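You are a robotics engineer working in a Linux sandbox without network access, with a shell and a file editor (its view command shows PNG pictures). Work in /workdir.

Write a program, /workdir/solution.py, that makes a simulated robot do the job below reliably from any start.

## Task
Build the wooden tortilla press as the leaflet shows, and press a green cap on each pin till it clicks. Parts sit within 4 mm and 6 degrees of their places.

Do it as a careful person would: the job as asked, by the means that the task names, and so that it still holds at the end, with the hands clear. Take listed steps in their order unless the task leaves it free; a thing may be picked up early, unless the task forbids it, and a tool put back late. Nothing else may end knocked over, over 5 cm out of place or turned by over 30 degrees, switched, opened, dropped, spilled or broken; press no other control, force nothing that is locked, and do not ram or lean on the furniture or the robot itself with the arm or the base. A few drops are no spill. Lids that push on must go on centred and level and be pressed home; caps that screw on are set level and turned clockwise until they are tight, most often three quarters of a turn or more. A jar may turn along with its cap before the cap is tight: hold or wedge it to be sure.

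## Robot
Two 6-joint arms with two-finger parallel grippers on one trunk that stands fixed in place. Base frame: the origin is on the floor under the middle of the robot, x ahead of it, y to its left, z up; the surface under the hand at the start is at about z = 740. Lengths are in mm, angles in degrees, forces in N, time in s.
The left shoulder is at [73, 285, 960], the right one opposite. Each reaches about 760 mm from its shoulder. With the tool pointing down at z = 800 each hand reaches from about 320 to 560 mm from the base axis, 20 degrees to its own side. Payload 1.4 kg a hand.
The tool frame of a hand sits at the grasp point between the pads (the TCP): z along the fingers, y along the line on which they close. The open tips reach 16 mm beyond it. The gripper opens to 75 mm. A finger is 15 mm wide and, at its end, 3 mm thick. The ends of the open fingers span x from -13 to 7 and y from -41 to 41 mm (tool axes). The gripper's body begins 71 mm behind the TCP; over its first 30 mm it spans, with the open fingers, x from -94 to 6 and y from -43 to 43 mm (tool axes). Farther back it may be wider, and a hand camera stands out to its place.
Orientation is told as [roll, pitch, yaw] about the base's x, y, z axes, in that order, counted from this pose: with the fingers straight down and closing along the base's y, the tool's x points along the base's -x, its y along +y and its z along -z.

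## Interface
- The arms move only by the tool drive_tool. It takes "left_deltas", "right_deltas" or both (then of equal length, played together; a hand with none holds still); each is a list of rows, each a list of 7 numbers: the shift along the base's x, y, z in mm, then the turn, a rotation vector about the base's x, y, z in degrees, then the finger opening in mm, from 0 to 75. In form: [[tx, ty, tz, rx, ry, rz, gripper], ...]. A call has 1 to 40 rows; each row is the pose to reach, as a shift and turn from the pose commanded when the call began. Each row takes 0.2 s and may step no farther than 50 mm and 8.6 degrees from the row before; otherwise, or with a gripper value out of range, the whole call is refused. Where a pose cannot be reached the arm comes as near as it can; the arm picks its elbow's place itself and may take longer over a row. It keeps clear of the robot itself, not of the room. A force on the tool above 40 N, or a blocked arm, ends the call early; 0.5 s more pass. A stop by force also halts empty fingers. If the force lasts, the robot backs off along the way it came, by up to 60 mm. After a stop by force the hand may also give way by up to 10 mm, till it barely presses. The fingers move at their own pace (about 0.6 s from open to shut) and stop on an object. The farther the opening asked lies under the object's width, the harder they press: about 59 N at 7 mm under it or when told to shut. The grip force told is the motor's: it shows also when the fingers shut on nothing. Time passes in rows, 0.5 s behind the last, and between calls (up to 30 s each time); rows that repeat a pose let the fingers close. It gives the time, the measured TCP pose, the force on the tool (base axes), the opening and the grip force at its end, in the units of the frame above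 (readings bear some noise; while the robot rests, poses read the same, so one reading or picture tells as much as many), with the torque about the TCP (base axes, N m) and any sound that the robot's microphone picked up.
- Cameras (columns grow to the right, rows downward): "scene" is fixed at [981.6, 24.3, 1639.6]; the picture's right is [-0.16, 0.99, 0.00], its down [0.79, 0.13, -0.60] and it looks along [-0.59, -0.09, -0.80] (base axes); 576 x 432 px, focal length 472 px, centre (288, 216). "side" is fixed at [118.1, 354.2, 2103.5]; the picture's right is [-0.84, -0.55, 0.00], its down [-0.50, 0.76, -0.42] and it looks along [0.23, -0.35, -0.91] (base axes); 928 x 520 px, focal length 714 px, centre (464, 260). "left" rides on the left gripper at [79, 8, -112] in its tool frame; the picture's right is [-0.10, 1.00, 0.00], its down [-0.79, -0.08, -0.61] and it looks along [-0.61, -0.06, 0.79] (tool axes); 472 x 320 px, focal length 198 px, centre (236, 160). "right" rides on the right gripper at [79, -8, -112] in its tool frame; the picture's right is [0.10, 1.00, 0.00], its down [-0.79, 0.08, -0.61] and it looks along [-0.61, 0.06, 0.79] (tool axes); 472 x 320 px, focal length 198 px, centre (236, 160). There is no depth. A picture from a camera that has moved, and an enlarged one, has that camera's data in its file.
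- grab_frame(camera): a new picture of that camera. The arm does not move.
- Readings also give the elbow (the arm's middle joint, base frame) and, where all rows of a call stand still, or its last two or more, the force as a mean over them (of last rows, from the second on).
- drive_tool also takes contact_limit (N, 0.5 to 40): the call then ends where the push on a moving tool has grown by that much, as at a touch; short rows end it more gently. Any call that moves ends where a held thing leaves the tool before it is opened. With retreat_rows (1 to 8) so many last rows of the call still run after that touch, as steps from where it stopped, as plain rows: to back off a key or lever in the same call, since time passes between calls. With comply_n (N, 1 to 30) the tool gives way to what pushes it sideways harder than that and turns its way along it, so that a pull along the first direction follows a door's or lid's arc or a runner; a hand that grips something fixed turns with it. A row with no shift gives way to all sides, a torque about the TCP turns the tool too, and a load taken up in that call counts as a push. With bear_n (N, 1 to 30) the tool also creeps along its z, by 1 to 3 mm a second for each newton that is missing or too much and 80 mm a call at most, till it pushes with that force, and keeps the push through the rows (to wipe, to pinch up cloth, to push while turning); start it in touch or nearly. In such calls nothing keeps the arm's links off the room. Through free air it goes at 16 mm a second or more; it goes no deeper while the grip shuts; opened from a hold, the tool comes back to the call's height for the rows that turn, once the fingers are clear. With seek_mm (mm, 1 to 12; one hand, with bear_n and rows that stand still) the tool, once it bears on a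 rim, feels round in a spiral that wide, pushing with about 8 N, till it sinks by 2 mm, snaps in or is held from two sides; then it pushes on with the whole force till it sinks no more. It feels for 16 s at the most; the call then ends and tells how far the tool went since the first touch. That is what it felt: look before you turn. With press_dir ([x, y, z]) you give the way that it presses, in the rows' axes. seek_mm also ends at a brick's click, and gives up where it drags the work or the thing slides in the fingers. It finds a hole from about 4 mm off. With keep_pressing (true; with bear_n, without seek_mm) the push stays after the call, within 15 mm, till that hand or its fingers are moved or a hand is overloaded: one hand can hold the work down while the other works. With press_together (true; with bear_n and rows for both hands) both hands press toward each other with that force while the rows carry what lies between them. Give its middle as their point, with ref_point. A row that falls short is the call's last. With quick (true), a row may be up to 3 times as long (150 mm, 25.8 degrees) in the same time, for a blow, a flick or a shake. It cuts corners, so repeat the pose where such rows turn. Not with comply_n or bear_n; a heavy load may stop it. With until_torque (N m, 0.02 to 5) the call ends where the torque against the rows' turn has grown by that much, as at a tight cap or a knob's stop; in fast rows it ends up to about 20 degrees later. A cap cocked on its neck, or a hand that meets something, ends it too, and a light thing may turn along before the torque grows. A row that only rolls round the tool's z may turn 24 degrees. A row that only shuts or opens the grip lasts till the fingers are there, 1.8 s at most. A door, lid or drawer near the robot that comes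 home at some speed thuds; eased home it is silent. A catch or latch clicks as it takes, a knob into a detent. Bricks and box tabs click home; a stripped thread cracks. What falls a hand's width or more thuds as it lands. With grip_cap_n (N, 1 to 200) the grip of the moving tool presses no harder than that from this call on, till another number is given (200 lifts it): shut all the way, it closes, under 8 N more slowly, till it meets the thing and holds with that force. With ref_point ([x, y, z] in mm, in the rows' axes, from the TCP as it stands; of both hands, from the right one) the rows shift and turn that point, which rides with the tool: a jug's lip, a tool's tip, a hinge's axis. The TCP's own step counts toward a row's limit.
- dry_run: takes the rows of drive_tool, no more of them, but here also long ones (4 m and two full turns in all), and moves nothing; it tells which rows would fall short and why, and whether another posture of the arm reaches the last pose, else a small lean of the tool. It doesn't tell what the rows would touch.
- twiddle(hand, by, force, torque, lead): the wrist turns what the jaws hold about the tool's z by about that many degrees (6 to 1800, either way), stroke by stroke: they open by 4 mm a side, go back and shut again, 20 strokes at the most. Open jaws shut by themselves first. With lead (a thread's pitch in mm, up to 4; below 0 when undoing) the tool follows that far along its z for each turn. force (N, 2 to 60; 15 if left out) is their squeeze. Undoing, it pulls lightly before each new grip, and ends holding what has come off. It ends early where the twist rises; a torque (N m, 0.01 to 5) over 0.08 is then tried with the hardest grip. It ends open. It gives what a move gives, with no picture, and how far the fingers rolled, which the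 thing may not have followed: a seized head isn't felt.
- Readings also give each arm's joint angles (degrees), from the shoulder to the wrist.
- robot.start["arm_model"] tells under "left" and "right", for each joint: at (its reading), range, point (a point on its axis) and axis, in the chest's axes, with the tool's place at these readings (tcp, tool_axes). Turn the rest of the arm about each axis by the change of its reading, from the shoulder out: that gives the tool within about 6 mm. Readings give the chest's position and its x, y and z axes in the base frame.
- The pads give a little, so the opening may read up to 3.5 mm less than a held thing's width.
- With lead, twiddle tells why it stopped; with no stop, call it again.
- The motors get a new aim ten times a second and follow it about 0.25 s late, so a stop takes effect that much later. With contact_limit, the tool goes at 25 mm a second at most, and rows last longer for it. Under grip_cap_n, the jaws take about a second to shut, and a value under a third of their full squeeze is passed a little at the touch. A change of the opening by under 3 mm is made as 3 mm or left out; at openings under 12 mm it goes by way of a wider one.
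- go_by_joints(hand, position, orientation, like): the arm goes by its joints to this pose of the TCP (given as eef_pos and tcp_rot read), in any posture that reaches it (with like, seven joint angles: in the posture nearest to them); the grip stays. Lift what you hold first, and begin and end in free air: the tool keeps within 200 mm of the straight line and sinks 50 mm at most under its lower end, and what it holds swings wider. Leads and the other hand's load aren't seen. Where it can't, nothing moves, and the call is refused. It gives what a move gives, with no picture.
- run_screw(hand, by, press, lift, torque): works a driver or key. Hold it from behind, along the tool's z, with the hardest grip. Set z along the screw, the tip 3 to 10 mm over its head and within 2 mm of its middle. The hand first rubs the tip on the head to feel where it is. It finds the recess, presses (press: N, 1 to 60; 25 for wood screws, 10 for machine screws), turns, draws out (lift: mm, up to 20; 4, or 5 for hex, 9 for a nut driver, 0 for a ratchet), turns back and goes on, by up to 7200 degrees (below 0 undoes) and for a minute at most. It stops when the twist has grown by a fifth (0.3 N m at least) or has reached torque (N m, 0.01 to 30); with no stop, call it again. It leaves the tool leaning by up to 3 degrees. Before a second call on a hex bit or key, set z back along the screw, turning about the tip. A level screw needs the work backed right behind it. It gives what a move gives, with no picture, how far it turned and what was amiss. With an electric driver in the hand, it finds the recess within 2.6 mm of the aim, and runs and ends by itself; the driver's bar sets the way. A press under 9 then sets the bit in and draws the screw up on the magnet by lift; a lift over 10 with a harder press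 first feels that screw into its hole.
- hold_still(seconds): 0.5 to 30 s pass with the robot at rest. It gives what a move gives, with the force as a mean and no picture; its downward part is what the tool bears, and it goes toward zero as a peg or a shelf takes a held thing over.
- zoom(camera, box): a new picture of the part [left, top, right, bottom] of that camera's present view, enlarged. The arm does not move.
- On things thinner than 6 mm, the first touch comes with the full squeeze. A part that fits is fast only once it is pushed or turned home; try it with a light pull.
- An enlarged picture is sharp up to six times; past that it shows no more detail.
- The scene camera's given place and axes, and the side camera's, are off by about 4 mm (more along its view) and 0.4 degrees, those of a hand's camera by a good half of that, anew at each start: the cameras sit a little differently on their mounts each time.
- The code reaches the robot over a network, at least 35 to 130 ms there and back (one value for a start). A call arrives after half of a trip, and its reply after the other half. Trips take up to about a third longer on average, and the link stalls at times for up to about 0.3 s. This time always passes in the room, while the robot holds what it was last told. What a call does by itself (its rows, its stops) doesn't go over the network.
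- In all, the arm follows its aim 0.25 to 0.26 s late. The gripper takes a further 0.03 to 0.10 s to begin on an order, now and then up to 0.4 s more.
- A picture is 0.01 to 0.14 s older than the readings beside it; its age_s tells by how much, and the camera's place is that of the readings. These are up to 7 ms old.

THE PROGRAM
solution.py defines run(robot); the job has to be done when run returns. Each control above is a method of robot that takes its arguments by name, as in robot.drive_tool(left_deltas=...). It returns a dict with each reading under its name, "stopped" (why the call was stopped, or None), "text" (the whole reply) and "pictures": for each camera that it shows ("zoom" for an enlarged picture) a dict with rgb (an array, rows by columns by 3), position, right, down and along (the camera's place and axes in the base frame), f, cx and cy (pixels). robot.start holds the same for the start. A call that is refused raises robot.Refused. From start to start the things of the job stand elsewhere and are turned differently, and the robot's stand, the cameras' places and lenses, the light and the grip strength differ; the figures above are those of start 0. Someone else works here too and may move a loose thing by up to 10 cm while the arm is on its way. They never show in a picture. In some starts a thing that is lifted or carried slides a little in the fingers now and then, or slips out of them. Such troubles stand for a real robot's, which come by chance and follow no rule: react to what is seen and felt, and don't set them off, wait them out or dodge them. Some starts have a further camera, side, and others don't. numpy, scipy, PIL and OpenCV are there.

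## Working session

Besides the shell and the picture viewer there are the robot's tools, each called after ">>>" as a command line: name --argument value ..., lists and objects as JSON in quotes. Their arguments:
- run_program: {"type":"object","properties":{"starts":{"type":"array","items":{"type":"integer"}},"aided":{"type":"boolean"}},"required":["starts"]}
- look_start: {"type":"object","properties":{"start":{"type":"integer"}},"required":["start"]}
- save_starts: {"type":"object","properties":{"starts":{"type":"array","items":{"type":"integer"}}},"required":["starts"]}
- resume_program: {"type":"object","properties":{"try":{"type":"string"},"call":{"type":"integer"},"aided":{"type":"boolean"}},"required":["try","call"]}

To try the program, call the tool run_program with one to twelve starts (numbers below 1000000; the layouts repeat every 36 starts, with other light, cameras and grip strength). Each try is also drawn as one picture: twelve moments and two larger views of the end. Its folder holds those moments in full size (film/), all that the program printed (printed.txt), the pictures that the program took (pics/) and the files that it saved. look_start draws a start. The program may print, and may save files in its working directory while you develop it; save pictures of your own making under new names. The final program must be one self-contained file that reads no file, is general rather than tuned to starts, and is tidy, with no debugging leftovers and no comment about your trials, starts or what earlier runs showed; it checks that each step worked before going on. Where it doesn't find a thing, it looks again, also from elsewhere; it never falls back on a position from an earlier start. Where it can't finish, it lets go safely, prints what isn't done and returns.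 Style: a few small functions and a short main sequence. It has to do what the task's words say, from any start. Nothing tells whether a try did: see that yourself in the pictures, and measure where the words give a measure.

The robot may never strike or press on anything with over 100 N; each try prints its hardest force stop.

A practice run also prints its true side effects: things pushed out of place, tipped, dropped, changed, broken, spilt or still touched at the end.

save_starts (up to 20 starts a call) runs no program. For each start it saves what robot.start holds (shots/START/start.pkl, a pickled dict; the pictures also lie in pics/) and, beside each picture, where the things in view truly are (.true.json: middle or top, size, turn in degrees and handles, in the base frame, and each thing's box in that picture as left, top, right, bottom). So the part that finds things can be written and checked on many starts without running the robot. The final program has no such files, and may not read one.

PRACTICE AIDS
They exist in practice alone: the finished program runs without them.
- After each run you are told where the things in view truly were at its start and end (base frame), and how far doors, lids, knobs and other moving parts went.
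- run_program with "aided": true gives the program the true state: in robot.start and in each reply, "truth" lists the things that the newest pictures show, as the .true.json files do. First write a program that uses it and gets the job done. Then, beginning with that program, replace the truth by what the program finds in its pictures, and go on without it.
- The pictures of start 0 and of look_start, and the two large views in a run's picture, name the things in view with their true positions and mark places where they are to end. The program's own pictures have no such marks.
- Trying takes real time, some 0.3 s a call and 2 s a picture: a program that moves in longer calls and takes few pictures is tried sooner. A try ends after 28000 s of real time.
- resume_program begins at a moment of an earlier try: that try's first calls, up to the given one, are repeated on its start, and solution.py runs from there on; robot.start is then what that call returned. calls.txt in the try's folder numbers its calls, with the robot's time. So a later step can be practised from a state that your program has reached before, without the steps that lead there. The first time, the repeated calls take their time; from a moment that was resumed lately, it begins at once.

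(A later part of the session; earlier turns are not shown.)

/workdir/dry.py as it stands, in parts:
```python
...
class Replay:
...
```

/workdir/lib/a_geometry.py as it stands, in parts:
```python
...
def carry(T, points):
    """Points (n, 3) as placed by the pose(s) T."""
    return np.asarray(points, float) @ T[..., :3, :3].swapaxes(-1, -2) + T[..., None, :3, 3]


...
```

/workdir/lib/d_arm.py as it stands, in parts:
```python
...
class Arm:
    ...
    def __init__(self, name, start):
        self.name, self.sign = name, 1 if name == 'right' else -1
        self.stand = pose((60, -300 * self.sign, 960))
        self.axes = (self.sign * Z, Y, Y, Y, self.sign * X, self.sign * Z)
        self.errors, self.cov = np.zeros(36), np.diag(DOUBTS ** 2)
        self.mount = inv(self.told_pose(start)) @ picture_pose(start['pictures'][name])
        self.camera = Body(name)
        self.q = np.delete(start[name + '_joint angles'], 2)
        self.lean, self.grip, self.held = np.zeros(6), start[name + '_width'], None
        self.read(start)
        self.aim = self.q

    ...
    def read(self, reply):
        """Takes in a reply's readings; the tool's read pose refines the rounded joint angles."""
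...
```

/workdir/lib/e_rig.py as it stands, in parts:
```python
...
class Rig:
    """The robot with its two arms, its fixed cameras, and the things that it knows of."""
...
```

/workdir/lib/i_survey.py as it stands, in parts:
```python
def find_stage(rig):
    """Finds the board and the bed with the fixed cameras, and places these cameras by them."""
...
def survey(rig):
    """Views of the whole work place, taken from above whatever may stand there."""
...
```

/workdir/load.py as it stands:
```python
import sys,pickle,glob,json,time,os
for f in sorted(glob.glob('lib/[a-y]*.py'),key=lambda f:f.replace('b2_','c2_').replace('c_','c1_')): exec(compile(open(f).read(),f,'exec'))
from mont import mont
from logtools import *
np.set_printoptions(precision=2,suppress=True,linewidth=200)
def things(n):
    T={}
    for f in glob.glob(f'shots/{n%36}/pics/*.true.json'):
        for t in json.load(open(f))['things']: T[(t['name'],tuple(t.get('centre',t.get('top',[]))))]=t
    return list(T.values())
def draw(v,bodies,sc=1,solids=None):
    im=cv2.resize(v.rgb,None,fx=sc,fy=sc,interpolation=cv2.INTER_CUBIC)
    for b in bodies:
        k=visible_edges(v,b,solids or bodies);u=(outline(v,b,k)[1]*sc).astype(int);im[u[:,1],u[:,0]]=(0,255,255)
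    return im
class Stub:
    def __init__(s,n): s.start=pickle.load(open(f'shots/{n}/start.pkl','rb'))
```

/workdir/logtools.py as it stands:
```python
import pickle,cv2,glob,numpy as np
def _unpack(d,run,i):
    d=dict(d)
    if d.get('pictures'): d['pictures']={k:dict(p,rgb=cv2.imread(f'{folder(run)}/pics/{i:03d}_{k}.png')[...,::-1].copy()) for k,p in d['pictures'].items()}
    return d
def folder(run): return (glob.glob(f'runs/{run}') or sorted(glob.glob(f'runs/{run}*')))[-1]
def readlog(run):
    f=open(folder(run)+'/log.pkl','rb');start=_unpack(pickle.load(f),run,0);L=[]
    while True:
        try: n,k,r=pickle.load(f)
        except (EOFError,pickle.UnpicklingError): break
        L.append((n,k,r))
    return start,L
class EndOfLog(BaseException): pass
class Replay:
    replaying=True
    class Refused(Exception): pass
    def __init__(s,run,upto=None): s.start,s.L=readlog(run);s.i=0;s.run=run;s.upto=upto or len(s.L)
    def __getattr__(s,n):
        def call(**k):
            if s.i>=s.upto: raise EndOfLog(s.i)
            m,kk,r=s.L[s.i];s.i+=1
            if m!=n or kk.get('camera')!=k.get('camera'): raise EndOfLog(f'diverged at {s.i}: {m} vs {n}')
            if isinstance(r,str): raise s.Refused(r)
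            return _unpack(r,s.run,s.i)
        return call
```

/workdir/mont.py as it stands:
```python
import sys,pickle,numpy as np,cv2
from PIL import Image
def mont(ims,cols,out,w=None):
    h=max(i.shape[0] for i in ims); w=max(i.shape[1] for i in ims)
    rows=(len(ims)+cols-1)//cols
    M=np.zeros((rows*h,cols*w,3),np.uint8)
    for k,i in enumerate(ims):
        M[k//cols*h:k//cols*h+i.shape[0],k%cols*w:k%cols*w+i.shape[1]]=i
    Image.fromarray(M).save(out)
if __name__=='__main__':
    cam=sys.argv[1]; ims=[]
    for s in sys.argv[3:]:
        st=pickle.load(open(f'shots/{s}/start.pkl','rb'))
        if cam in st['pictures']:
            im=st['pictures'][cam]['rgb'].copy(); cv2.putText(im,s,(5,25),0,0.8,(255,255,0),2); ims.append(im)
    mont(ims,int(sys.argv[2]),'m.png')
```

>>> run_program --starts '[72,109,38,75,40,77,42,43,44,45,46,47]' --aided true

```text
start 72: the program crashed; ended at 0 s after 1 calls; force stops 0; side effects: none; picture: runs/015_start72/film.png
truly, at the start (base frame, mm): short post middle [323.0, -274.0, 789.0], turned -169.0 degrees; short post middle [625.0, -337.0, 789.0], turned -86.0 degrees; tall post middle [381.0, -235.0, 802.0], turned -84.0 degrees; tall post middle [625.0, -265.0, 802.0], turned 90.0 degrees; press lid middle [545.0, 231.0, 775.0], turned 5.0 degrees; press lever middle [387.0, -23.0, 764.0], turned -90.0 degrees; hinge pin middle [485.0, -305.0, 762.0], turned -90.0 degrees; hinge pin middle [485.0, -375.0, 762.0], turned -90.0 degrees; pin cap middle [387.0, -305.0, 762.0], turned -90.0 degrees; pin cap middle [387.0, -375.0, 762.0], turned -90.0 degrees; tortilla press work board middle [477.0, -95.0, 753.0], turned -90.0 degrees; press bed middle [542.0, -95.0, 766.0], turned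 -90.0 degrees
truly, at the end (base frame, mm): short post middle [323.0, -274.0, 789.0], turned -169.0 degrees; short post middle [625.0, -337.0, 789.0], turned -86.0 degrees; tall post middle [381.0, -235.0, 802.0], turned -84.0 degrees; tall post middle [625.0, -265.0, 802.0], turned 90.0 degrees; press lid middle [545.0, 231.0, 775.0], turned 5.0 degrees; press lever middle [387.0, -23.0, 764.0], turned -90.0 degrees; hinge pin middle [485.0, -305.0, 762.0], turned -90.0 degrees; hinge pin middle [485.0, -375.0, 762.0], turned -90.0 degrees; pin cap middle [387.0, -305.0, 762.0], turned -90.0 degrees; pin cap middle [387.0, -375.0, 762.0], turned -90.0 degrees; tortilla press work board middle [477.0, -95.0, 753.0], turned -90.0 degrees; press bed middle [542.0, -95.0, 766.0], turned -90.0 degrees
Traceback (most recent call last):
  File "solution.py", line 981, in run
    def run(robot): _run(robot if type(robot).__name__=='Replay' else _Logged(robot))
                    ~~~~^^^^^^^^^^^^^^^^^^^^^^^^^^^^^^^^^^^^^^^^^^^^^^^^^^^^^^^^^^^^^
  File "solution.py", line 957, in run
    rig=Rig(robot);find_stage(rig);note(gap(np.eye(4),rig.stage.T),[c.name for c in rig.fixed])
                   ~~~~~~~~~~^^^^^
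  File "solution.py", line 925, in find_stage
    rig.drive({arm: steps(arm, arm.aim, PARKED + (swing, 0, 0, 0, 0, 0)) for arm in rig.arms})
    ~~~~~~~~~^^^^^^^^^^^^^^^^^^^^^^^^^^^^^^^^^^^^^^^^^^^^^^^^^^^^^^^^^^^^^^^^^^^^^^^^^^^^^^^^^
  File "solution.py", line 618, in drive
    reply = self.take(self.robot.drive_tool(**rows, **options))
                      ~~~~~~~~~~~~~~~~~~~~~^^^^^^^^^^^^^^^^^^^
  File "solution.py", line 971, in call
    try: r=getattr(s._r,n)(**k)
           ~~~~~~~~~~~~~~~^^^^^
Refused: 75.1 is not a number from 0 to 75

start 109: the program crashed; ended at 0 s after 1 calls; force stops 0; side effects: none; picture: runs/015_start109/film.png
truly, at the start (base frame, mm): short post middle [354.0, -271.0, 789.0], turned -167.0 degrees; short post middle [486.0, -121.0, 789.0], turned -13.0 degrees; tall post middle [437.0, -303.0, 802.0], turned -121.0 degrees; tall post middle [498.0, -361.0, 790.0], turned 146.0 degrees; press lid middle [532.0, 345.0, 775.0], turned -103.0 degrees; press lever middle [337.0, 126.0, 764.0], turned -90.0 degrees; hinge pin middle [435.0, -155.0, 762.0], turned -90.0 degrees; hinge pin middle [435.0, -225.0, 762.0], turned -90.0 degrees; pin cap middle [336.0, -155.0, 762.0], turned -90.0 degrees; pin cap middle [336.0, -225.0, 762.0], turned -90.0 degrees; tortilla press work board middle [427.0, 55.0, 753.0], turned -90.0 degrees; press bed middle [492.0, 55.0, 766.0], turned -90.0 degrees; folded teal t-shirt middle [413.0, -518.0, 771.0], turned -89.0 degrees; folded white t-shirt middle [411.0, -515.0, 750.0], turned -91.0 degrees
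truly, at the end (base frame, mm): short post middle [354.0, -271.0, 789.0], turned -167.0 degrees; short post middle [486.0, -121.0, 789.0], turned -13.0 degrees; tall post middle [437.0, -303.0, 802.0], turned -121.0 degrees; tall post middle [498.0, -361.0, 790.0], turned 146.0 degrees; press lid middle [532.0, 345.0, 775.0], turned -103.0 degrees; press lever middle [337.0, 126.0, 764.0], turned -90.0 degrees; hinge pin middle [435.0, -155.0, 762.0], turned -90.0 degrees; hinge pin middle [435.0, -225.0, 762.0], turned -90.0 degrees; pin cap middle [336.0, -155.0, 762.0], turned -90.0 degrees; pin cap middle [336.0, -225.0, 762.0], turned -90.0 degrees; tortilla press work board middle [427.0, 55.0, 753.0], turned -90.0 degrees; press bed middle [492.0, 55.0, 766.0], turned -90.0 degrees; folded teal t-shirt middle [413.0, -518.0, 771.0], turned -89.0 degrees; folded white t-shirt middle [411.0, -515.0, 750.0], turned -91.0 degrees
Traceback (most recent call last):
  File "solution.py", line 981, in run
    def run(robot): _run(robot if type(robot).__name__=='Replay' else _Logged(robot))
                    ~~~~^^^^^^^^^^^^^^^^^^^^^^^^^^^^^^^^^^^^^^^^^^^^^^^^^^^^^^^^^^^^^
  File "solution.py", line 957, in run
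    rig=Rig(robot);find_stage(rig);note(gap(np.eye(4),rig.stage.T),[c.name for c in rig.fixed])
                   ~~~~~~~~~~^^^^^
  File "solution.py", line 925, in find_stage
    rig.drive({arm: steps(arm, arm.aim, PARKED + (swing, 0, 0, 0, 0, 0)) for arm in rig.arms})
    ~~~~~~~~~^^^^^^^^^^^^^^^^^^^^^^^^^^^^^^^^^^^^^^^^^^^^^^^^^^^^^^^^^^^^^^^^^^^^^^^^^^^^^^^^^
  File "solution.py", line 618, in drive
    reply = self.take(self.robot.drive_tool(**rows, **options))
                      ~~~~~~~~~~~~~~~~~~~~~^^^^^^^^^^^^^^^^^^^
  File "solution.py", line 971, in call
    try: r=getattr(s._r,n)(**k)
           ~~~~~~~~~~~~~~~^^^^^
Refused: 75.2 is not a number from 0 to 75

start 38: the program ran to its end; ended at 40 s after 40 calls; force stops 0; side effects: none; picture: runs/015_start38/film.png
truly, at the start (base frame, mm): short post middle [586.0, -381.0, 789.0], turned -8.0 degrees; short post middle [404.0, -429.0, 789.0], turned 36.0 degrees; tall post middle [368.0, -366.0, 802.0], turned 7.0 degrees; tall post middle [364.0, -212.0, 802.0], turned -78.0 degrees; press lid middle [534.0, 242.0, 775.0], turned 178.0 degrees; press lever middle [313.0, 11.0, 764.0], turned -73.0 degrees; hinge pin middle [435.0, -255.0, 762.0], turned -90.0 degrees; hinge pin middle [435.0, -325.0, 762.0], turned -90.0 degrees; pin cap middle [336.0, -255.0, 762.0], turned -90.0 degrees; pin cap middle [336.0, -325.0, 762.0], turned -90.0 degrees; tortilla press work board middle [427.0, -45.0, 753.0], turned -90.0 degrees; press bed middle [492.0, -45.0, 766.0], turned -90.0 degrees; folded teal t-shirt middle [413.0, -618.0, 771.0], turned -89.0 degrees; folded white t-shirt middle [411.0, -615.0, 750.0], turned -91.0 degrees
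truly, at the end (base frame, mm): short post middle [586.0, -381.0, 789.0], turned -8.0 degrees; short post middle [404.0, -429.0, 789.0], turned 36.0 degrees; tall post middle [368.0, -366.0, 802.0], turned 7.0 degrees; tall post middle [364.0, -212.0, 802.0], turned -78.0 degrees; press lid middle [534.0, 242.0, 775.0], turned 178.0 degrees; press lever middle [313.0, 11.0, 764.0], turned -73.0 degrees; hinge pin middle [435.0, -255.0, 762.0], turned -90.0 degrees; hinge pin middle [435.0, -325.0, 762.0], turned -90.0 degrees; pin cap middle [336.0, -255.0, 762.0], turned -90.0 degrees; pin cap middle [336.0, -325.0, 762.0], turned -90.0 degrees; folded teal t-shirt middle [413.0, -618.0, 771.0], turned -89.0 degrees; folded white t-shirt middle [411.0, -615.0, 750.0], turned -91.0 degrees

start 75: the program ran to its end; ended at 44 s after 40 calls; force stops 0; side effects: none; picture: runs/015_start75/film.png
truly, at the start (base frame, mm): short post middle [447.0, -486.0, 789.0], turned 13.0 degrees; short post middle [399.0, -206.0, 789.0], turned -114.0 degrees; tall post middle [385.0, -450.0, 802.0], turned -100.0 degrees; tall post middle [576.0, -546.0, 767.0], turned -42.0 degrees; press lid middle [570.0, 186.0, 775.0], turned 36.0 degrees; press lever middle [342.0, 18.0, 764.0], turned -97.0 degrees; hinge pin middle [485.0, -305.0, 762.0], turned -90.0 degrees; hinge pin middle [485.0, -375.0, 762.0], turned -90.0 degrees; pin cap middle [386.0, -305.0, 762.0], turned -90.0 degrees; pin cap middle [386.0, -375.0, 762.0], turned -90.0 degrees; tortilla press work board middle [477.0, -95.0, 753.0], turned -90.0 degrees; press bed middle [542.0, -95.0, 766.0], turned -90.0 degrees; folded teal t-shirt middle [462.0, -668.0, 771.0], turned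 -89.0 degrees; folded white t-shirt middle [461.0, -665.0, 750.0], turned -91.0 degrees
truly, at the end (base frame, mm): short post middle [447.0, -486.0, 789.0], turned 13.0 degrees; short post middle [399.0, -206.0, 789.0], turned -114.0 degrees; tall post middle [385.0, -450.0, 802.0], turned -100.0 degrees; tall post middle [576.0, -546.0, 767.0], turned -42.0 degrees; press lid middle [570.0, 186.0, 775.0], turned 36.0 degrees; press lever middle [342.0, 18.0, 764.0], turned -97.0 degrees; hinge pin middle [485.0, -305.0, 762.0], turned -90.0 degrees; hinge pin middle [485.0, -375.0, 762.0], turned -90.0 degrees; pin cap middle [386.0, -305.0, 762.0], turned -90.0 degrees; pin cap middle [386.0, -375.0, 762.0], turned -90.0 degrees; folded teal t-shirt middle [462.0, -668.0, 771.0], turned -89.0 degrees; folded white t-shirt middle [461.0, -665.0, 750.0], turned -91.0 degrees

start 40: the program ran to its end; ended at 40 s after 40 calls; force stops 0; side effects: none; picture: runs/015_start40/film.png
truly, at the start (base frame, mm): short post middle [453.0, -222.0, 789.0], turned -161.0 degrees; short post middle [266.0, 117.0, 789.0], turned 48.0 degrees; tall post middle [606.0, 5.0, 790.0], turned 2.0 degrees; tall post middle [413.0, -237.0, 802.0], turned -94.0 degrees; press lid middle [477.0, 440.0, 775.0], turned -90.0 degrees; press lever middle [337.0, 226.0, 764.0], turned -90.0 degrees; hinge pin middle [435.0, -55.0, 762.0], turned -90.0 degrees; hinge pin middle [435.0, -125.0, 762.0], turned -90.0 degrees; pin cap middle [336.0, -55.0, 762.0], turned -90.0 degrees; pin cap middle [336.0, -125.0, 762.0], turned -90.0 degrees; folded teal t-shirt middle [413.0, -418.0, 771.0], turned -89.0 degrees; folded white t-shirt middle [411.0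, -415.0, 750.0], turned -91.0 degrees; tortilla press work board middle [427.0, 155.0, 753.0], turned -90.0 degrees; press bed middle [492.0, 155.0, 766.0], turned -90.0 degrees; yellow t-shirt middle [660.0, -401.0, 768.0], its own corners (two of the hem, then the upper outer ends) [[597.0, -383.0, 742.0], [625.0, -470.0, 742.0], [656.0, -497.0, 741.0], [616.0, -319.0, 741.0]], the middle of its top edge [760.0, -422.0, 742.0], 20% lying open
truly, at the end (base frame, mm): short post middle [453.0, -222.0, 789.0], turned -161.0 degrees; short post middle [266.0, 117.0, 789.0], turned 48.0 degrees; tall post middle [606.0, 5.0, 790.0], turned 2.0 degrees; tall post middle [413.0, -237.0, 802.0], turned -94.0 degrees; press lid middle [477.0, 440.0, 775.0], turned -90.0 degrees; press lever middle [337.0, 226.0, 764.0], turned -90.0 degrees; hinge pin middle [435.0, -55.0, 762.0], turned -90.0 degrees; hinge pin middle [435.0, -125.0, 762.0], turned -90.0 degrees; pin cap middle [336.0, -55.0, 762.0], turned -90.0 degrees; pin cap middle [336.0, -125.0, 762.0], turned -90.0 degrees; folded teal t-shirt middle [413.0, -418.0, 771.0], turned -89.0 degrees; folded white t-shirt middle [411.0, -415.0, 750.0], turned -91.0 degrees; tortilla press work board middle [427.0, 155.0, 753.0], turned -90.0 degrees; press bed middle [492.0, 155.0, 766.0], turned -90.0 degrees

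start 77: the program ran to its end; ended at 43 s after 40 calls; force stops 0; side effects: none; picture: runs/015_start77/film.png
truly, at the start (base frame, mm): short post middle [507.0, -373.0, 789.0], turned 159.0 degrees; short post middle [444.0, -377.0, 789.0], turned -133.0 degrees; tall post middle [710.0, -242.0, 747.0], turned -63.0 degrees; tall post middle [343.0, -320.0, 802.0], turned -5.0 degrees; press lid middle [597.0, 281.0, 775.0], turned 90.0 degrees; press lever middle [348.0, -4.0, 764.0], turned -95.0 degrees; hinge pin middle [485.0, -205.0, 762.0], turned -90.0 degrees; hinge pin middle [485.0, -275.0, 762.0], turned -90.0 degrees; pin cap middle [386.0, -205.0, 762.0], turned -90.0 degrees; pin cap middle [386.0, -275.0, 762.0], turned -90.0 degrees; tortilla press work board middle [477.0, 5.0, 753.0], turned -90.0 degrees; folded teal t-shirt middle [463.0, -568.0, 771.0], turned -89.0 degrees; press bed middle [542.0, 5.0, 766.0], turned -90.0 degrees; folded white t-shirt middle [461.0, -565.0, 750.0], turned -91.0 degrees
truly, at the end (base frame, mm): short post middle [507.0, -373.0, 789.0], turned 159.0 degrees; short post middle [444.0, -377.0, 789.0], turned -133.0 degrees; tall post middle [710.0, -242.0, 747.0], turned -63.0 degrees; tall post middle [343.0, -320.0, 802.0], turned -5.0 degrees; press lid middle [597.0, 281.0, 775.0], turned 90.0 degrees; press lever middle [348.0, -4.0, 764.0], turned -95.0 degrees; hinge pin middle [485.0, -205.0, 762.0], turned -90.0 degrees; hinge pin middle [485.0, -275.0, 762.0], turned -90.0 degrees; pin cap middle [386.0, -205.0, 762.0], turned -90.0 degrees; pin cap middle [386.0, -275.0, 762.0], turned -90.0 degrees; folded teal t-shirt middle [463.0, -568.0, 771.0], turned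 -89.0 degrees; folded white t-shirt middle [461.0, -565.0, 750.0], turned -91.0 degrees

start 42: the program ran to its end; ended at 39 s after 40 calls; force stops 0; side effects: none; picture: runs/015_start42/film.png
truly, at the start (base frame, mm): short post middle [365.0, -460.0, 777.0], turned 177.0 degrees; short post middle [461.0, -460.0, 777.0], turned -148.0 degrees; tall post middle [225.0, -320.0, 802.0], turned -143.0 degrees; tall post middle [329.0, -363.0, 802.0], turned 18.0 degrees; press lid middle [476.0, 237.0, 775.0], turned 14.0 degrees; press lever middle [297.0, -55.0, 764.0], turned 103.0 degrees; hinge pin middle [385.0, -255.0, 762.0], turned -90.0 degrees; hinge pin middle [385.0, -325.0, 762.0], turned -90.0 degrees; pin cap middle [287.0, -255.0, 762.0], turned -90.0 degrees; pin cap middle [287.0, -325.0, 762.0], turned -90.0 degrees; tortilla press work board middle [377.0, -45.0, 753.0], turned -90.0 degrees; press bed middle [442.0, -45.0, 766.0], turned -90.0 degrees; folded teal t-shirt middle [363.0, -618.0, 771.0], turned -89.0 degrees; folded white t-shirt middle [361.0, -615.0, 750.0], turned -91.0 degrees
truly, at the end (base frame, mm): short post middle [365.0, -460.0, 777.0], turned 177.0 degrees; short post middle [461.0, -460.0, 777.0], turned -148.0 degrees; tall post middle [225.0, -320.0, 802.0], turned -143.0 degrees; tall post middle [329.0, -363.0, 802.0], turned 18.0 degrees; press lid middle [476.0, 237.0, 775.0], turned 14.0 degrees; press lever middle [297.0, -55.0, 764.0], turned 103.0 degrees; hinge pin middle [385.0, -255.0, 762.0], turned -90.0 degrees; hinge pin middle [385.0, -325.0, 762.0], turned -90.0 degrees; pin cap middle [287.0, -255.0, 762.0], turned -90.0 degrees; pin cap middle [287.0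, -325.0, 762.0], turned -90.0 degrees; folded teal t-shirt middle [363.0, -618.0, 771.0], turned -89.0 degrees; folded white t-shirt middle [361.0, -615.0, 750.0], turned -91.0 degrees

start 43: the program ran to its end; ended at 44 s after 40 calls; force stops 0; side effects: none; picture: runs/015_start43/film.png
truly, at the start (base frame, mm): short post middle [659.0, -221.0, 747.0], turned 3.0 degrees; short post middle [323.0, -267.0, 789.0], turned -121.0 degrees; tall post middle [629.0, -285.0, 802.0], turned -88.0 degrees; tall post middle [468.0, -283.0, 802.0], turned 46.0 degrees; press lid middle [529.0, 288.0, 775.0], turned -179.0 degrees; press lever middle [378.0, 210.0, 764.0], turned -92.0 degrees; hinge pin middle [485.0, -155.0, 762.0], turned -90.0 degrees; hinge pin middle [485.0, -225.0, 762.0], turned -90.0 degrees; pin cap middle [386.0, -155.0, 762.0], turned -90.0 degrees; pin cap middle [386.0, -225.0, 762.0], turned -90.0 degrees; folded teal t-shirt middle [463.0, -518.0, 771.0], turned -89.0 degrees; tortilla press work board middle [477.0, 55.0, 753.0], turned -90.0 degrees; folded white t-shirt middle [461.0, -515.0, 750.0], turned -91.0 degrees; press bed middle [542.0, 55.0, 766.0], turned -90.0 degrees
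truly, at the end (base frame, mm): short post middle [659.0, -221.0, 747.0], turned 3.0 degrees; short post middle [323.0, -267.0, 789.0], turned -121.0 degrees; tall post middle [629.0, -285.0, 802.0], turned -88.0 degrees; tall post middle [468.0, -283.0, 802.0], turned 46.0 degrees; press lid middle [529.0, 288.0, 775.0], turned -179.0 degrees; press lever middle [378.0, 210.0, 764.0], turned -92.0 degrees; hinge pin middle [485.0, -155.0, 762.0], turned -90.0 degrees; hinge pin middle [485.0, -225.0, 762.0], turned -90.0 degrees; pin cap middle [386.0, -155.0, 762.0], turned -90.0 degrees; pin cap middle [386.0, -225.0, 762.0], turned -90.0 degrees; folded teal t-shirt middle [463.0, -518.0, 771.0], turned -89.0 degrees; folded white t-shirt middle [461.0, -515.0, 750.0], turned -91.0 degrees

start 44: the program crashed; ended at 0 s after 1 calls; force stops 0; side effects: none; picture: runs/015_start44/film.png
truly, at the start (base frame, mm): short post middle [475.0, -434.0, 789.0], turned 21.0 degrees; short post middle [396.0, -213.0, 789.0], turned 28.0 degrees; tall post middle [562.0, -462.0, 790.0], turned 3.0 degrees; tall post middle [418.0, -441.0, 802.0], turned -21.0 degrees; press lid middle [538.0, 251.0, 775.0], turned -109.0 degrees; press lever middle [317.0, 171.0, 764.0], turned -78.0 degrees; hinge pin middle [435.0, -255.0, 762.0], turned -90.0 degrees; hinge pin middle [435.0, -325.0, 762.0], turned -90.0 degrees; pin cap middle [336.0, -255.0, 762.0], turned -90.0 degrees; pin cap middle [336.0, -325.0, 762.0], turned -90.0 degrees; tortilla press work board middle [427.0, -45.0, 753.0], turned -90.0 degrees; press bed middle [492.0, -45.0, 766.0], turned -90.0 degrees; folded teal t-shirt middle [413.0, -618.0, 771.0], turned -89.0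 degrees; folded white t-shirt middle [411.0, -615.0, 750.0], turned -91.0 degrees
truly, at the end (base frame, mm): short post middle [475.0, -434.0, 789.0], turned 21.0 degrees; short post middle [396.0, -213.0, 789.0], turned 28.0 degrees; tall post middle [562.0, -462.0, 790.0], turned 3.0 degrees; tall post middle [418.0, -441.0, 802.0], turned -21.0 degrees; press lid middle [538.0, 251.0, 775.0], turned -109.0 degrees; press lever middle [317.0, 171.0, 764.0], turned -78.0 degrees; hinge pin middle [435.0, -255.0, 762.0], turned -90.0 degrees; hinge pin middle [435.0, -325.0, 762.0], turned -90.0 degrees; pin cap middle [336.0, -255.0, 762.0], turned -90.0 degrees; pin cap middle [336.0, -325.0, 762.0], turned -90.0 degrees; tortilla press work board middle [427.0, -45.0, 753.0], turned -90.0 degrees; press bed middle [492.0, -45.0, 766.0], turned -90.0 degrees; folded teal t-shirt middle [413.0, -618.0, 771.0], turned -89.0 degrees; folded white t-shirt middle [411.0, -615.0, 750.0], turned -91.0 degrees
Traceback (most recent call last):
  File "solution.py", line 981, in run
    def run(robot): _run(robot if type(robot).__name__=='Replay' else _Logged(robot))
                    ~~~~^^^^^^^^^^^^^^^^^^^^^^^^^^^^^^^^^^^^^^^^^^^^^^^^^^^^^^^^^^^^^
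  File "solution.py", line 957, in run
    rig=Rig(robot);find_stage(rig);note(gap(np.eye(4),rig.stage.T),[c.name for c in rig.fixed])
                   ~~~~~~~~~~^^^^^
  File "solution.py", line 925, in find_stage
    rig.drive({arm: steps(arm, arm.aim, PARKED + (swing, 0, 0, 0, 0, 0)) for arm in rig.arms})
    ~~~~~~~~~^^^^^^^^^^^^^^^^^^^^^^^^^^^^^^^^^^^^^^^^^^^^^^^^^^^^^^^^^^^^^^^^^^^^^^^^^^^^^^^^^
  File "solution.py", line 618, in drive
    reply = self.take(self.robot.drive_tool(**rows, **options))
                      ~~~~~~~~~~~~~~~~~~~~~^^^^^^^^^^^^^^^^^^^
  File "solution.py", line 971, in call
    try: r=getattr(s._r,n)(**k)
           ~~~~~~~~~~~~~~~^^^^^
Refused: 75.1 is not a number from 0 to 75

start 45: the program ran to its end; ended at 44 s after 40 calls; force stops 0; side effects: none; picture: runs/015_start45/film.png
truly, at the start (base frame, mm): short post middle [298.0, 119.0, 789.0], turned 20.0 degrees; short post middle [560.0, 160.0, 777.0], turned 51.0 degrees; tall post middle [460.0, -214.0, 790.0], turned -31.0 degrees; tall post middle [520.0, -270.0, 749.0], turned -14.0 degrees; press lid middle [465.0, 493.0, 775.0], turned 10.0 degrees; press lever middle [275.0, 372.0, 764.0], turned 82.0 degrees; hinge pin middle [385.0, -5.0, 762.0], turned -90.0 degrees; hinge pin middle [385.0, -75.0, 762.0], turned -90.0 degrees; pin cap middle [286.0, -5.0, 762.0], turned -90.0 degrees; pin cap middle [286.0, -75.0, 762.0], turned -90.0 degrees; press bed middle [442.0, 205.0, 766.0], turned -90.0 degrees; tortilla press work board middle [377.0, 205.0, 753.0], turned -90.0 degrees; folded teal t-shirt middle [363.0, -368.0, 771.0], turned -89.0 degrees; folded white t-shirt middle [361.0, -365.0, 750.0], turned -91.0 degrees;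 leaflet middle [735.0, 183.0, 873.0], turned -93.0 degrees
truly, at the end (base frame, mm): short post middle [298.0, 119.0, 789.0], turned 20.0 degrees; short post middle [560.0, 160.0, 777.0], turned 51.0 degrees; tall post middle [460.0, -214.0, 790.0], turned -31.0 degrees; tall post middle [520.0, -270.0, 749.0], turned -14.0 degrees; press lid middle [465.0, 493.0, 775.0], turned 10.0 degrees; press lever middle [275.0, 372.0, 764.0], turned 82.0 degrees; hinge pin middle [385.0, -5.0, 762.0], turned -90.0 degrees; hinge pin middle [385.0, -75.0, 762.0], turned -90.0 degrees; pin cap middle [286.0, -5.0, 762.0], turned -90.0 degrees; pin cap middle [286.0, -75.0, 762.0], turned -90.0 degrees; folded teal t-shirt middle [363.0, -368.0, 771.0], turned -89.0 degrees; folded white t-shirt middle [361.0, -365.0, 750.0], turned -91.0 degrees; tortilla press work board middle [377.0, 205.0, 753.0], turned -90.0 degrees; press bed middle [442.0, 205.0, 766.0], turned -90.0 degrees; yellow t-shirt middle [610.0, -351.0, 767.0], its own corners (two of the hem, then the upper outer ends) [[547.0, -333.0, 742.0], [575.0, -420.0, 742.0], [606.0, -447.0, 741.0], [566.0, -269.0, 741.0]], the middle of its top edge [710.0, -372.0, 742.0], 20% lying open

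start 46: the program crashed; ended at 0 s after 1 calls; force stops 0; side effects: none; picture: runs/015_start46/film.png
truly, at the start (base frame, mm): short post middle [397.0, -374.0, 789.0], turned 154.0 degrees; short post middle [441.0, -379.0, 789.0], turned -101.0 degrees; tall post middle [579.0, -247.0, 756.0], turned -106.0 degrees; tall post middle [561.0, -403.0, 790.0], turned -177.0 degrees; press lid middle [396.0, 283.0, 775.0], turned 95.0 degrees; press lever middle [260.0, -12.0, 764.0], turned 103.0 degrees; hinge pin middle [385.0, -205.0, 762.0], turned -90.0 degrees; hinge pin middle [385.0, -275.0, 762.0], turned -90.0 degrees; pin cap middle [286.0, -205.0, 762.0], turned -90.0 degrees; pin cap middle [286.0, -275.0, 762.0], turned -90.0 degrees; tortilla press work board middle [377.0, 5.0, 753.0], turned -90.0 degrees; folded teal t-shirt middle [363.0, -568.0, 771.0], turned -89.0 degrees; press bed middle [442.0, 5.0, 766.0], turned -90.0 degrees; folded white t-shirt middle [361.0, -565.0, 750.0], turned -91.0 degrees; leaflet middle [677.0, 90.0, 873.0], turned -90.0 degrees
truly, at the end (base frame, mm): short post middle [397.0, -374.0, 789.0], turned 154.0 degrees; short post middle [441.0, -379.0, 789.0], turned -101.0 degrees; tall post middle [579.0, -247.0, 756.0], turned -106.0 degrees; tall post middle [561.0, -403.0, 790.0], turned -177.0 degrees; press lid middle [396.0, 283.0, 775.0], turned 95.0 degrees; press lever middle [260.0, -12.0, 764.0], turned 103.0 degrees; hinge pin middle [385.0, -205.0, 762.0], turned -90.0 degrees; hinge pin middle [385.0, -275.0, 762.0], turned -90.0 degrees; pin cap middle [286.0, -205.0, 762.0], turned -90.0 degrees; pin cap middle [286.0, -275.0, 762.0], turned -90.0 degrees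; tortilla press work board middle [377.0, 5.0, 753.0], turned -90.0 degrees; folded teal t-shirt middle [363.0, -568.0, 771.0], turned -89.0 degrees; press bed middle [442.0, 5.0, 766.0], turned -90.0 degrees; folded white t-shirt middle [361.0, -565.0, 750.0], turned -91.0 degrees; leaflet middle [677.0, 90.0, 873.0], turned -90.0 degrees
Traceback (most recent call last):
  File "solution.py", line 981, in run
    def run(robot): _run(robot if type(robot).__name__=='Replay' else _Logged(robot))
                    ~~~~^^^^^^^^^^^^^^^^^^^^^^^^^^^^^^^^^^^^^^^^^^^^^^^^^^^^^^^^^^^^^
  File "solution.py", line 957, in run
    rig=Rig(robot);find_stage(rig);note(gap(np.eye(4),rig.stage.T),[c.name for c in rig.fixed])
                   ~~~~~~~~~~^^^^^
  File "solution.py", line 925, in find_stage
    rig.drive({arm: steps(arm, arm.aim, PARKED + (swing, 0, 0, 0, 0, 0)) for arm in rig.arms})
    ~~~~~~~~~^^^^^^^^^^^^^^^^^^^^^^^^^^^^^^^^^^^^^^^^^^^^^^^^^^^^^^^^^^^^^^^^^^^^^^^^^^^^^^^^^
  File "solution.py", line 618, in drive
    reply = self.take(self.robot.drive_tool(**rows, **options))
                      ~~~~~~~~~~~~~~~~~~~~~^^^^^^^^^^^^^^^^^^^
  File "solution.py", line 971, in call
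    try: r=getattr(s._r,n)(**k)
           ~~~~~~~~~~~~~~~^^^^^
Refused: 75.1 is not a number from 0 to 75

start 47: the program ran to its end; ended at 47 s after 40 calls; force stops 0; side effects: none; picture: runs/015_start47/film.png
truly, at the start (base frame, mm): short post middle [339.0, -207.0, 789.0], turned -14.0 degrees; short post middle [695.0, -513.0, 747.0], turned -141.0 degrees; tall post middle [347.0, -300.0, 802.0], turned -132.0 degrees; tall post middle [655.0, -299.0, 790.0], turned -130.0 degrees; press lid middle [570.0, 212.0, 775.0], turned 10.0 degrees; press lever middle [391.0, 92.0, 764.0], turned 93.0 degrees; hinge pin middle [485.0, -305.0, 762.0], turned -90.0 degrees; hinge pin middle [485.0, -375.0, 762.0], turned -90.0 degrees; pin cap middle [386.0, -305.0, 762.0], turned -90.0 degrees; pin cap middle [386.0, -375.0, 762.0], turned -90.0 degrees; tortilla press work board middle [477.0, -95.0, 753.0], turned -90.0 degrees; press bed middle [542.0, -95.0, 766.0], turned -90.0 degrees
truly, at the end (base frame, mm): short post middle [339.0, -207.0, 789.0], turned -14.0 degrees; short post middle [695.0, -513.0, 747.0], turned -141.0 degrees; tall post middle [347.0, -300.0, 802.0], turned -132.0 degrees; tall post middle [655.0, -299.0, 790.0], turned -130.0 degrees; press lid middle [570.0, 212.0, 775.0], turned 10.0 degrees; press lever middle [391.0, 92.0, 764.0], turned 93.0 degrees; hinge pin middle [485.0, -305.0, 762.0], turned -90.0 degrees; hinge pin middle [485.0, -375.0, 762.0], turned -90.0 degrees; pin cap middle [386.0, -305.0, 762.0], turned -90.0 degrees; pin cap middle [386.0, -375.0, 762.0], turned -90.0 degrees; folded teal t-shirt middle [463.0, -668.0, 771.0], turned -89.0 degrees; folded white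 t-shirt middle [461.0, -665.0, 750.0], turned -91.0 degrees
```

```bash
cd /workdir; ls runs | tail -12; for d in runs/015*; do echo $d; head -2 $d/notes.txt; done; cat runs/015_start40/notes.txt
```

```text
015_start109
015_start38
015_start40
015_start42
015_start43
015_start44
015_start45
015_start46
015_start47
015_start72
015_start75
015_start77
runs/015_start109
runs/015_start38
[491.8  -48.49 752.     0.     0.     0.06] ['scene', 'side']
24
runs/015_start40
[495.74 153.   752.     0.     0.    -0.04] ['scene', 'side']
24
runs/015_start42
[437.64 -43.52 752.     0.     0.    -0.09] ['scene', 'side']
24
runs/015_start43
[542.8   57.14 752.     0.     0.    -0.09] ['scene', 'side']
24
runs/015_start44
runs/015_start45
[442.48 206.09 752.     0.     0.     0.14] ['scene', 'side']
24
runs/015_start46
runs/015_start47
[546.44 -92.03 752.     0.     0.     0.01] ['scene', 'side']
24
runs/015_start72
runs/015_start75
[535.02 -93.14 752.     0.     0.    -0.14] ['scene', 'side']
24
runs/015_start77
[541.5    2.12 752.     0.     0.     0.03] ['scene', 'side']
24
[495.74 153.   752.     0.     0.    -0.04] ['scene', 'side']
24
scene [1.35 1.23 0.57 0.06 0.07 0.05] (np.float64(0.8449151234663352), np.float64(892.001))
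scene [1.35 1.23 0.57 0.06 0.07 0.05] (np.float64(0.8535245694328516), np.float64(738.001))
scene [1.35 1.23 0.57 0.06 0.07 0.05] (np.float64(0.8235287298060497), np.float64(502.001))
side [1.21 1.61 0.32 0.08 0.06 0.02] (np.float64(0.8720854272999184), np.float64(1227.001))
side [1.21 1.61 0.32 0.08 0.06 0.02] (np.float64(0.8727269230578785), np.float64(1331.001))
side [1.21 1.61 0.32 0.08 0.06 0.02] (np.float64(0.8745663986098738), np.float64(1186.001))
right [0.44 0.7  0.33 0.13 0.08 0.04] (np.float64(0.8577249811203473), np.float64(471.001))
right [0.44 0.7  0.33 0.13 0.08 0.04] (np.float64(0.8447080457851018), np.float64(607.001))
right [0.43 0.57 0.28 0.09 0.07 0.05] (np.float64(0.8341314305221051), np.float64(451.001))
right [0.43 0.57 0.28 0.09 0.07 0.05] (np.float64(0.853773978227405), np.float64(435.001))
right [1.03 0.91 0.56 0.15 0.15 0.08] (np.float64(0.8705213960691585), np.float64(200.001))
right [1.03 0.91 0.56 0.15 0.15 0.08] (np.float64(0.8574187052711431), np.float64(283.001))
right [0.76 1.   0.7  0.16 0.13 0.09] (np.float64(0.8642522378006147), np.float64(146.001))
right [0.76 1.   0.7  0.16 0.13 0.09] (np.float64(0.8938851085302749), np.float64(208.001))
right [0.47 0.57 0.4  0.09 0.08 0.05] (np.float64(0.84242923303795), np.float64(298.001))
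right [0.47 0.57 0.4  0.09 0.08 0.05] (np.float64(0.8812348149352779), np.float64(398.001))
left [0.67 0.81 0.42 0.14 0.11 0.06] (np.float64(0.8550120158319854), np.float64(394.001))
left [0.67 0.81 0.42 0.14 0.11 0.06] (np.float64(0.8328286630489966), np.float64(524.001))
left [0.55 0.74 0.39 0.11 0.08 0.07] (np.float64(0.8721626216057146), np.float64(340.001))
left [0.55 0.74 0.39 0.11 0.08 0.07] (np.float64(0.8796188593538936), np.float64(414.001))
left [1.17 1.25 0.6  0.2  0.17 0.12] (np.float64(0.860679475340594), np.float64(121.001))
left [1.17 1.25 0.6  0.2  0.17 0.12] (np.float64(0.7602579593332165), np.float64(91.001))
left [0.61 0.47 0.47 0.08 0.11 0.06] (np.float64(0.8572842933292345), np.float64(331.001))
left [0.61 0.47 0.47 0.08 0.11 0.06] (np.float64(0.8541328162950164), np.float64(277.001))
/workdir/runs/015_start40 Truehead: cannot open 'runs/015_start109/notes.txt' for reading: No such file or directory
head: cannot open 'runs/015_start44/notes.txt' for reading: No such file or directory
head: cannot open 'runs/015_start46/notes.txt' for reading: No such file or directory
head: cannot open 'runs/015_start72/notes.txt' for reading: No such file or directory
```

```bash
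cd /workdir && sed -i "s/np.zeros(6), start\[name + '_width'\], None/np.zeros(6), 75.0, None/" lib/d_arm.py && mkdir -p cache && cat > mkviews.py <<'E'
exec(open('load.py').read())
for run in sys.argv[1:]:
    RANDOM=np.random.default_rng(0);r=Replay(run);rig=Rig(r);find_stage(rig);views=survey(rig);rig.robot=None
    for v in views: v.image=None
    pickle.dump((rig,views),open(f'cache/{run}.pkl','wb'))
E
cat >> load.py <<'E'
def cached(run):
    rig,views=pickle.load(open(f'cache/{run}.pkl','rb'))
    for v in views: v.image=cv2.GaussianBlur(v.rgb.astype(np.float32),(0,0),.7)
    n=int(run.split('start')[1]);th=things(n);bed=np.array([t['centre'] for t in th if t['name']=='press bed'][0])-(0,0,14)
    for t in th: t['p']=carry(rig.stage.T,[np.array(t.get('centre',(0,0,0)))-bed])[0]
    return rig,views,th
RUNS=sorted(os.path.basename(f)[:-4] for f in glob.glob('cache/0*.pkl'))
E
python3 mkviews.py 015_start{38,75,40,77} & python3 mkviews.py 015_start{42,43,45,47}; wait; cat > t8.py <<'E'
exec(open('load.py').read())
rig,views,th=cached(sys.argv[1]);mont([cv2.resize(v.rgb,(378,256)) for v in views],4,'m.png')
E
python3 t8.py 015_start75
```

```text
[ WARN:0@3.157] global loadsave.cpp:275 findDecoder imread_('runs/015_start42/pics/013_right.png'): can't open/read file: check file path/integrity
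Traceback (most recent call last):
  File "/workdir/mkviews.py", line 3, in <module>
    RANDOM=np.random.default_rng(0);r=Replay(run);rig=Rig(r);find_stage(rig);views=survey(rig);rig.robot=None
                                                                                   ~~~~~~^^^^^
  File "lib/i_survey.py", line 30, in survey
    views += overview(rig, carry(rig.stage.T, [(x, y, 20)])[0], 250, arms=[arm])
             ~~~~~~~~^^^^^^^^^^^^^^^^^^^^^^^^^^^^^^^^^^^^^^^^^^^^^^^^^^^^^^^^^^^
  File "lib/g_look.py", line 76, in overview
    views = [rig.snap(arm.camera), rig.snap(arm.camera, point, span)]
             ~~~~~~~~^^^^^^^^^^^^
  File "lib/e_rig.py", line 54, in snap
    return View(self.robot.grab_frame(camera=camera.name)['pictures'][camera.name], camera, blockers)
                ~~~~~~~~~~~~~~~~~~~~~^^^^^^^^^^^^^^^^^^^^
  File "/workdir/logtools.py", line 25, in call
    return _unpack(r,s.run,s.i)
  File "/workdir/logtools.py", line 4, in _unpack
    if d.get('pictures'): d['pictures']={k:dict(p,rgb=cv2.imread(f'{folder(run)}/pics/{i:03d}_{k}.png')[...,::-1].copy()) for k,p in d['pictures'].items()}
                                                      ~~~~~~~~~~~~~~~~~~~~~~~~~~~~~~~~~~~~~~~~~~~~~~~~~^^^^^^^^^^
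TypeError: 'NoneType' object is not subscriptable
[ WARN:0@3.490] global loadsave.cpp:275 findDecoder imread_('runs/015_start38/pics/013_right.png'): can't open/read file: check file path/integrity
Traceback (most recent call last):
  File "/workdir/mkviews.py", line 3, in <module>
    RANDOM=np.random.default_rng(0);r=Replay(run);rig=Rig(r);find_stage(rig);views=survey(rig);rig.robot=None
                                                                                   ~~~~~~^^^^^
  File "lib/i_survey.py", line 30, in survey
    views += overview(rig, carry(rig.stage.T, [(x, y, 20)])[0], 250, arms=[arm])
             ~~~~~~~~^^^^^^^^^^^^^^^^^^^^^^^^^^^^^^^^^^^^^^^^^^^^^^^^^^^^^^^^^^^
  File "lib/g_look.py", line 76, in overview
    views = [rig.snap(arm.camera), rig.snap(arm.camera, point, span)]
             ~~~~~~~~^^^^^^^^^^^^
  File "lib/e_rig.py", line 54, in snap
    return View(self.robot.grab_frame(camera=camera.name)['pictures'][camera.name], camera, blockers)
                ~~~~~~~~~~~~~~~~~~~~~^^^^^^^^^^^^^^^^^^^^
  File "/workdir/logtools.py", line 25, in call
    return _unpack(r,s.run,s.i)
  File "/workdir/logtools.py", line 4, in _unpack
    if d.get('pictures'): d['pictures']={k:dict(p,rgb=cv2.imread(f'{folder(run)}/pics/{i:03d}_{k}.png')[...,::-1].copy()) for k,p in d['pictures'].items()}
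                                                      ~~~~~~~~~~~~~~~~~~~~~~~~~~~~~~~~~~~~~~~~~~~~~~~~~^^^^^^^^^^
TypeError: 'NoneType' object is not subscriptable
Traceback (most recent call last):
  File "/workdir/t8.py", line 2, in <module>
    rig,views,th=cached(sys.argv[1]);mont([cv2.resize(v.rgb,(378,256)) for v in views],4,'m.png')
                 ~~~~~~^^^^^^^^^^^^^
  File "<string>", line 19, in cached
FileNotFoundError: [Errno 2] No such file or directory: 'cache/015_start75.pkl'
```

View /workdir/m.png

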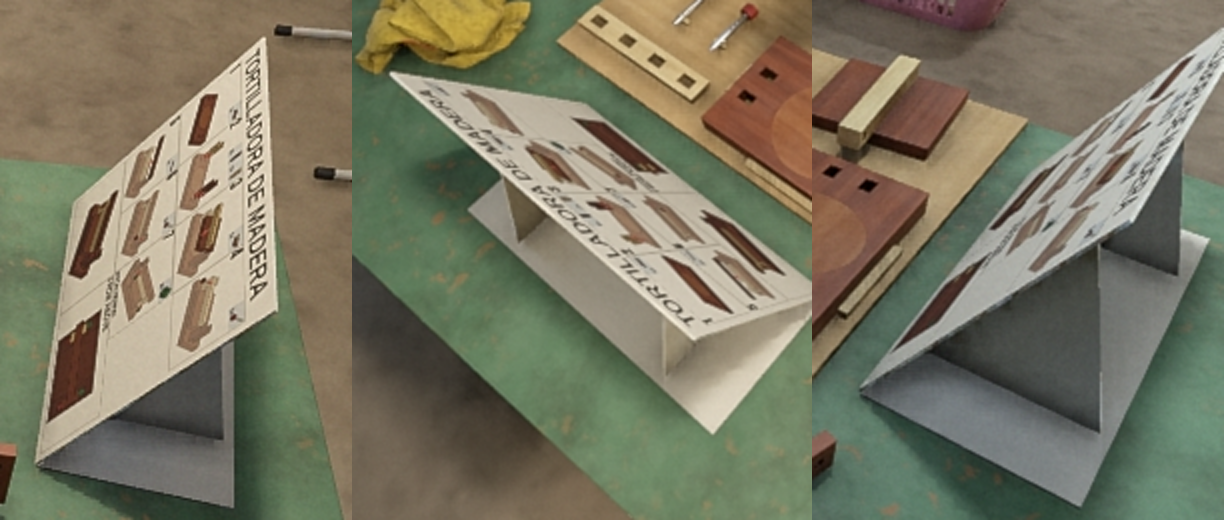

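```bash
cd /workdir && ls runs/015_start38/pics | tr '\n' ' '; echo; ls runs/014_start0/pics | wc -l; ls runs/015_start38 runs/015_start38/film; head -20 runs/015_start38/calls.txt | cut -c1-150; du -sh runs/015_start38
```

```text
000_left.json 000_left.png 000_right.json 000_right.png 000_scene.json 000_scene.png 000_side.json 000_side.png 002_scene.json 002_scene.png 003_side.json 003_side.png 004_zoom.json 004_zoom.png 005_zoom.json 005_zoom.png 006_zoom.json 006_zoom.png 007_zoom.json 007_zoom.png 008_zoom.json 008_zoom.png 009_zoom.json 009_zoom.png 010_zoom.json 010_zoom.png 011_zoom.json 011_zoom.png 014_right.json 014_right.png 015_zoom.json 015_zoom.png 017_right.json 017_right.png 018_zoom.json 018_zoom.png 020_right.json 020_right.png 021_zoom.json 021_zoom.png 024_right.json 024_right.png 025_zoom.json 025_zoom.png 027_right.json 027_right.png 028_zoom.json 028_zoom.png 032_left.json 032_left.png 033_zoom.json 033_zoom.png 036_left.json 036_left.png 037_zoom.json 037_zoom.png 039_left.json 039_left.png 040_zoom.json 040_zoom.png 043_left.json 043_left.png 044_zoom.json 044_zoom.png 
148
runs/015_start38:
calls.txt
film
film.png
log.pkl
notes.txt
pics
printed.txt
solution.py

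runs/015_start38/film:
00_0s.png
01_4s.png
02_4s.png
03_11s.png
04_18s.png
05_18s.png
06_24s.png
07_24s.png
08_31s.png
09_36s.png
10_36s.png
11_40s.png
1 3.6 s drive_tool
2 3.7 s grab_frame
3 3.8 s grab_frame
4 6.4 s zoom
5 6.6 s zoom
6 6.9 s zoom
7 7.0 s zoom
8 7.1 s zoom
9 7.2 s zoom
10 7.2 s zoom
11 7.3 s zoom
12 10.6 s drive_tool
13 10.6 s grab_frame
14 10.7 s zoom
15 12.7 s drive_tool
16 12.8 s grab_frame
17 12.8 s zoom
18 15.3 s drive_tool
19 15.3 s grab_frame
20 15.4 s zoom
15M	runs/015_start38
```

```bash
cd /workdir && cat > logtools.py <<'E'
import pickle,cv2,glob,os,numpy as np
def folder(run): return (glob.glob(f'runs/{run}') or sorted(glob.glob(f'runs/{run}*')))[-1]
def _unpack(d):
    d=dict(d)
    if d.get('pictures'): d['pictures']={k:dict(p,rgb=cv2.imread(p['file'])[...,::-1].copy()) for k,p in d['pictures'].items()}
    return d
def readlog(run):
    D=folder(run);f=open(D+'/log.pkl','rb');start=pickle.load(f);L=[]
    while True:
        try: n,k,r=pickle.load(f)
        except (EOFError,pickle.UnpicklingError): break
        L.append((n,k,r))
    files=sorted(glob.glob(D+'/pics/*.png'),key=lambda f:-int(os.path.basename(f).split('_')[0]))
    first=[f for f in files if os.path.basename(f).startswith('000')];files=[f for f in files if f not in first]
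    for k,p in (start.get('pictures') or {}).items(): p['file']=f'{D}/pics/000_{k}.png'
    for n,k,r in L:
        if not isinstance(r,str):
            for k,p in (r.get('pictures') or {}).items(): p['file']=files.pop() if files else None
    return _unpack(start),L
class EndOfLog(BaseException): pass
class Replay:
    replaying=True
    class Refused(Exception): pass
    def __init__(s,run,upto=None): s.start,s.L=readlog(run);s.i=0;s.run=run;s.upto=upto or len(s.L)
    def __getattr__(s,n):
        def call(**k):
            if s.i>=s.upto: raise EndOfLog(s.i)
            m,kk,r=s.L[s.i];s.i+=1
            if m!=n or kk.get('camera')!=k.get('camera'): raise EndOfLog(f'diverged at {s.i}: {m} vs {n}')
            if isinstance(r,str): raise s.Refused(r)
            return _unpack(r)
        return call
E
python3 mkviews.py 015_start{38,75,40,77} & python3 mkviews.py 015_start{42,43,45,47}; wait; python3 t8.py 015_start75
```

```text
(no output)
```

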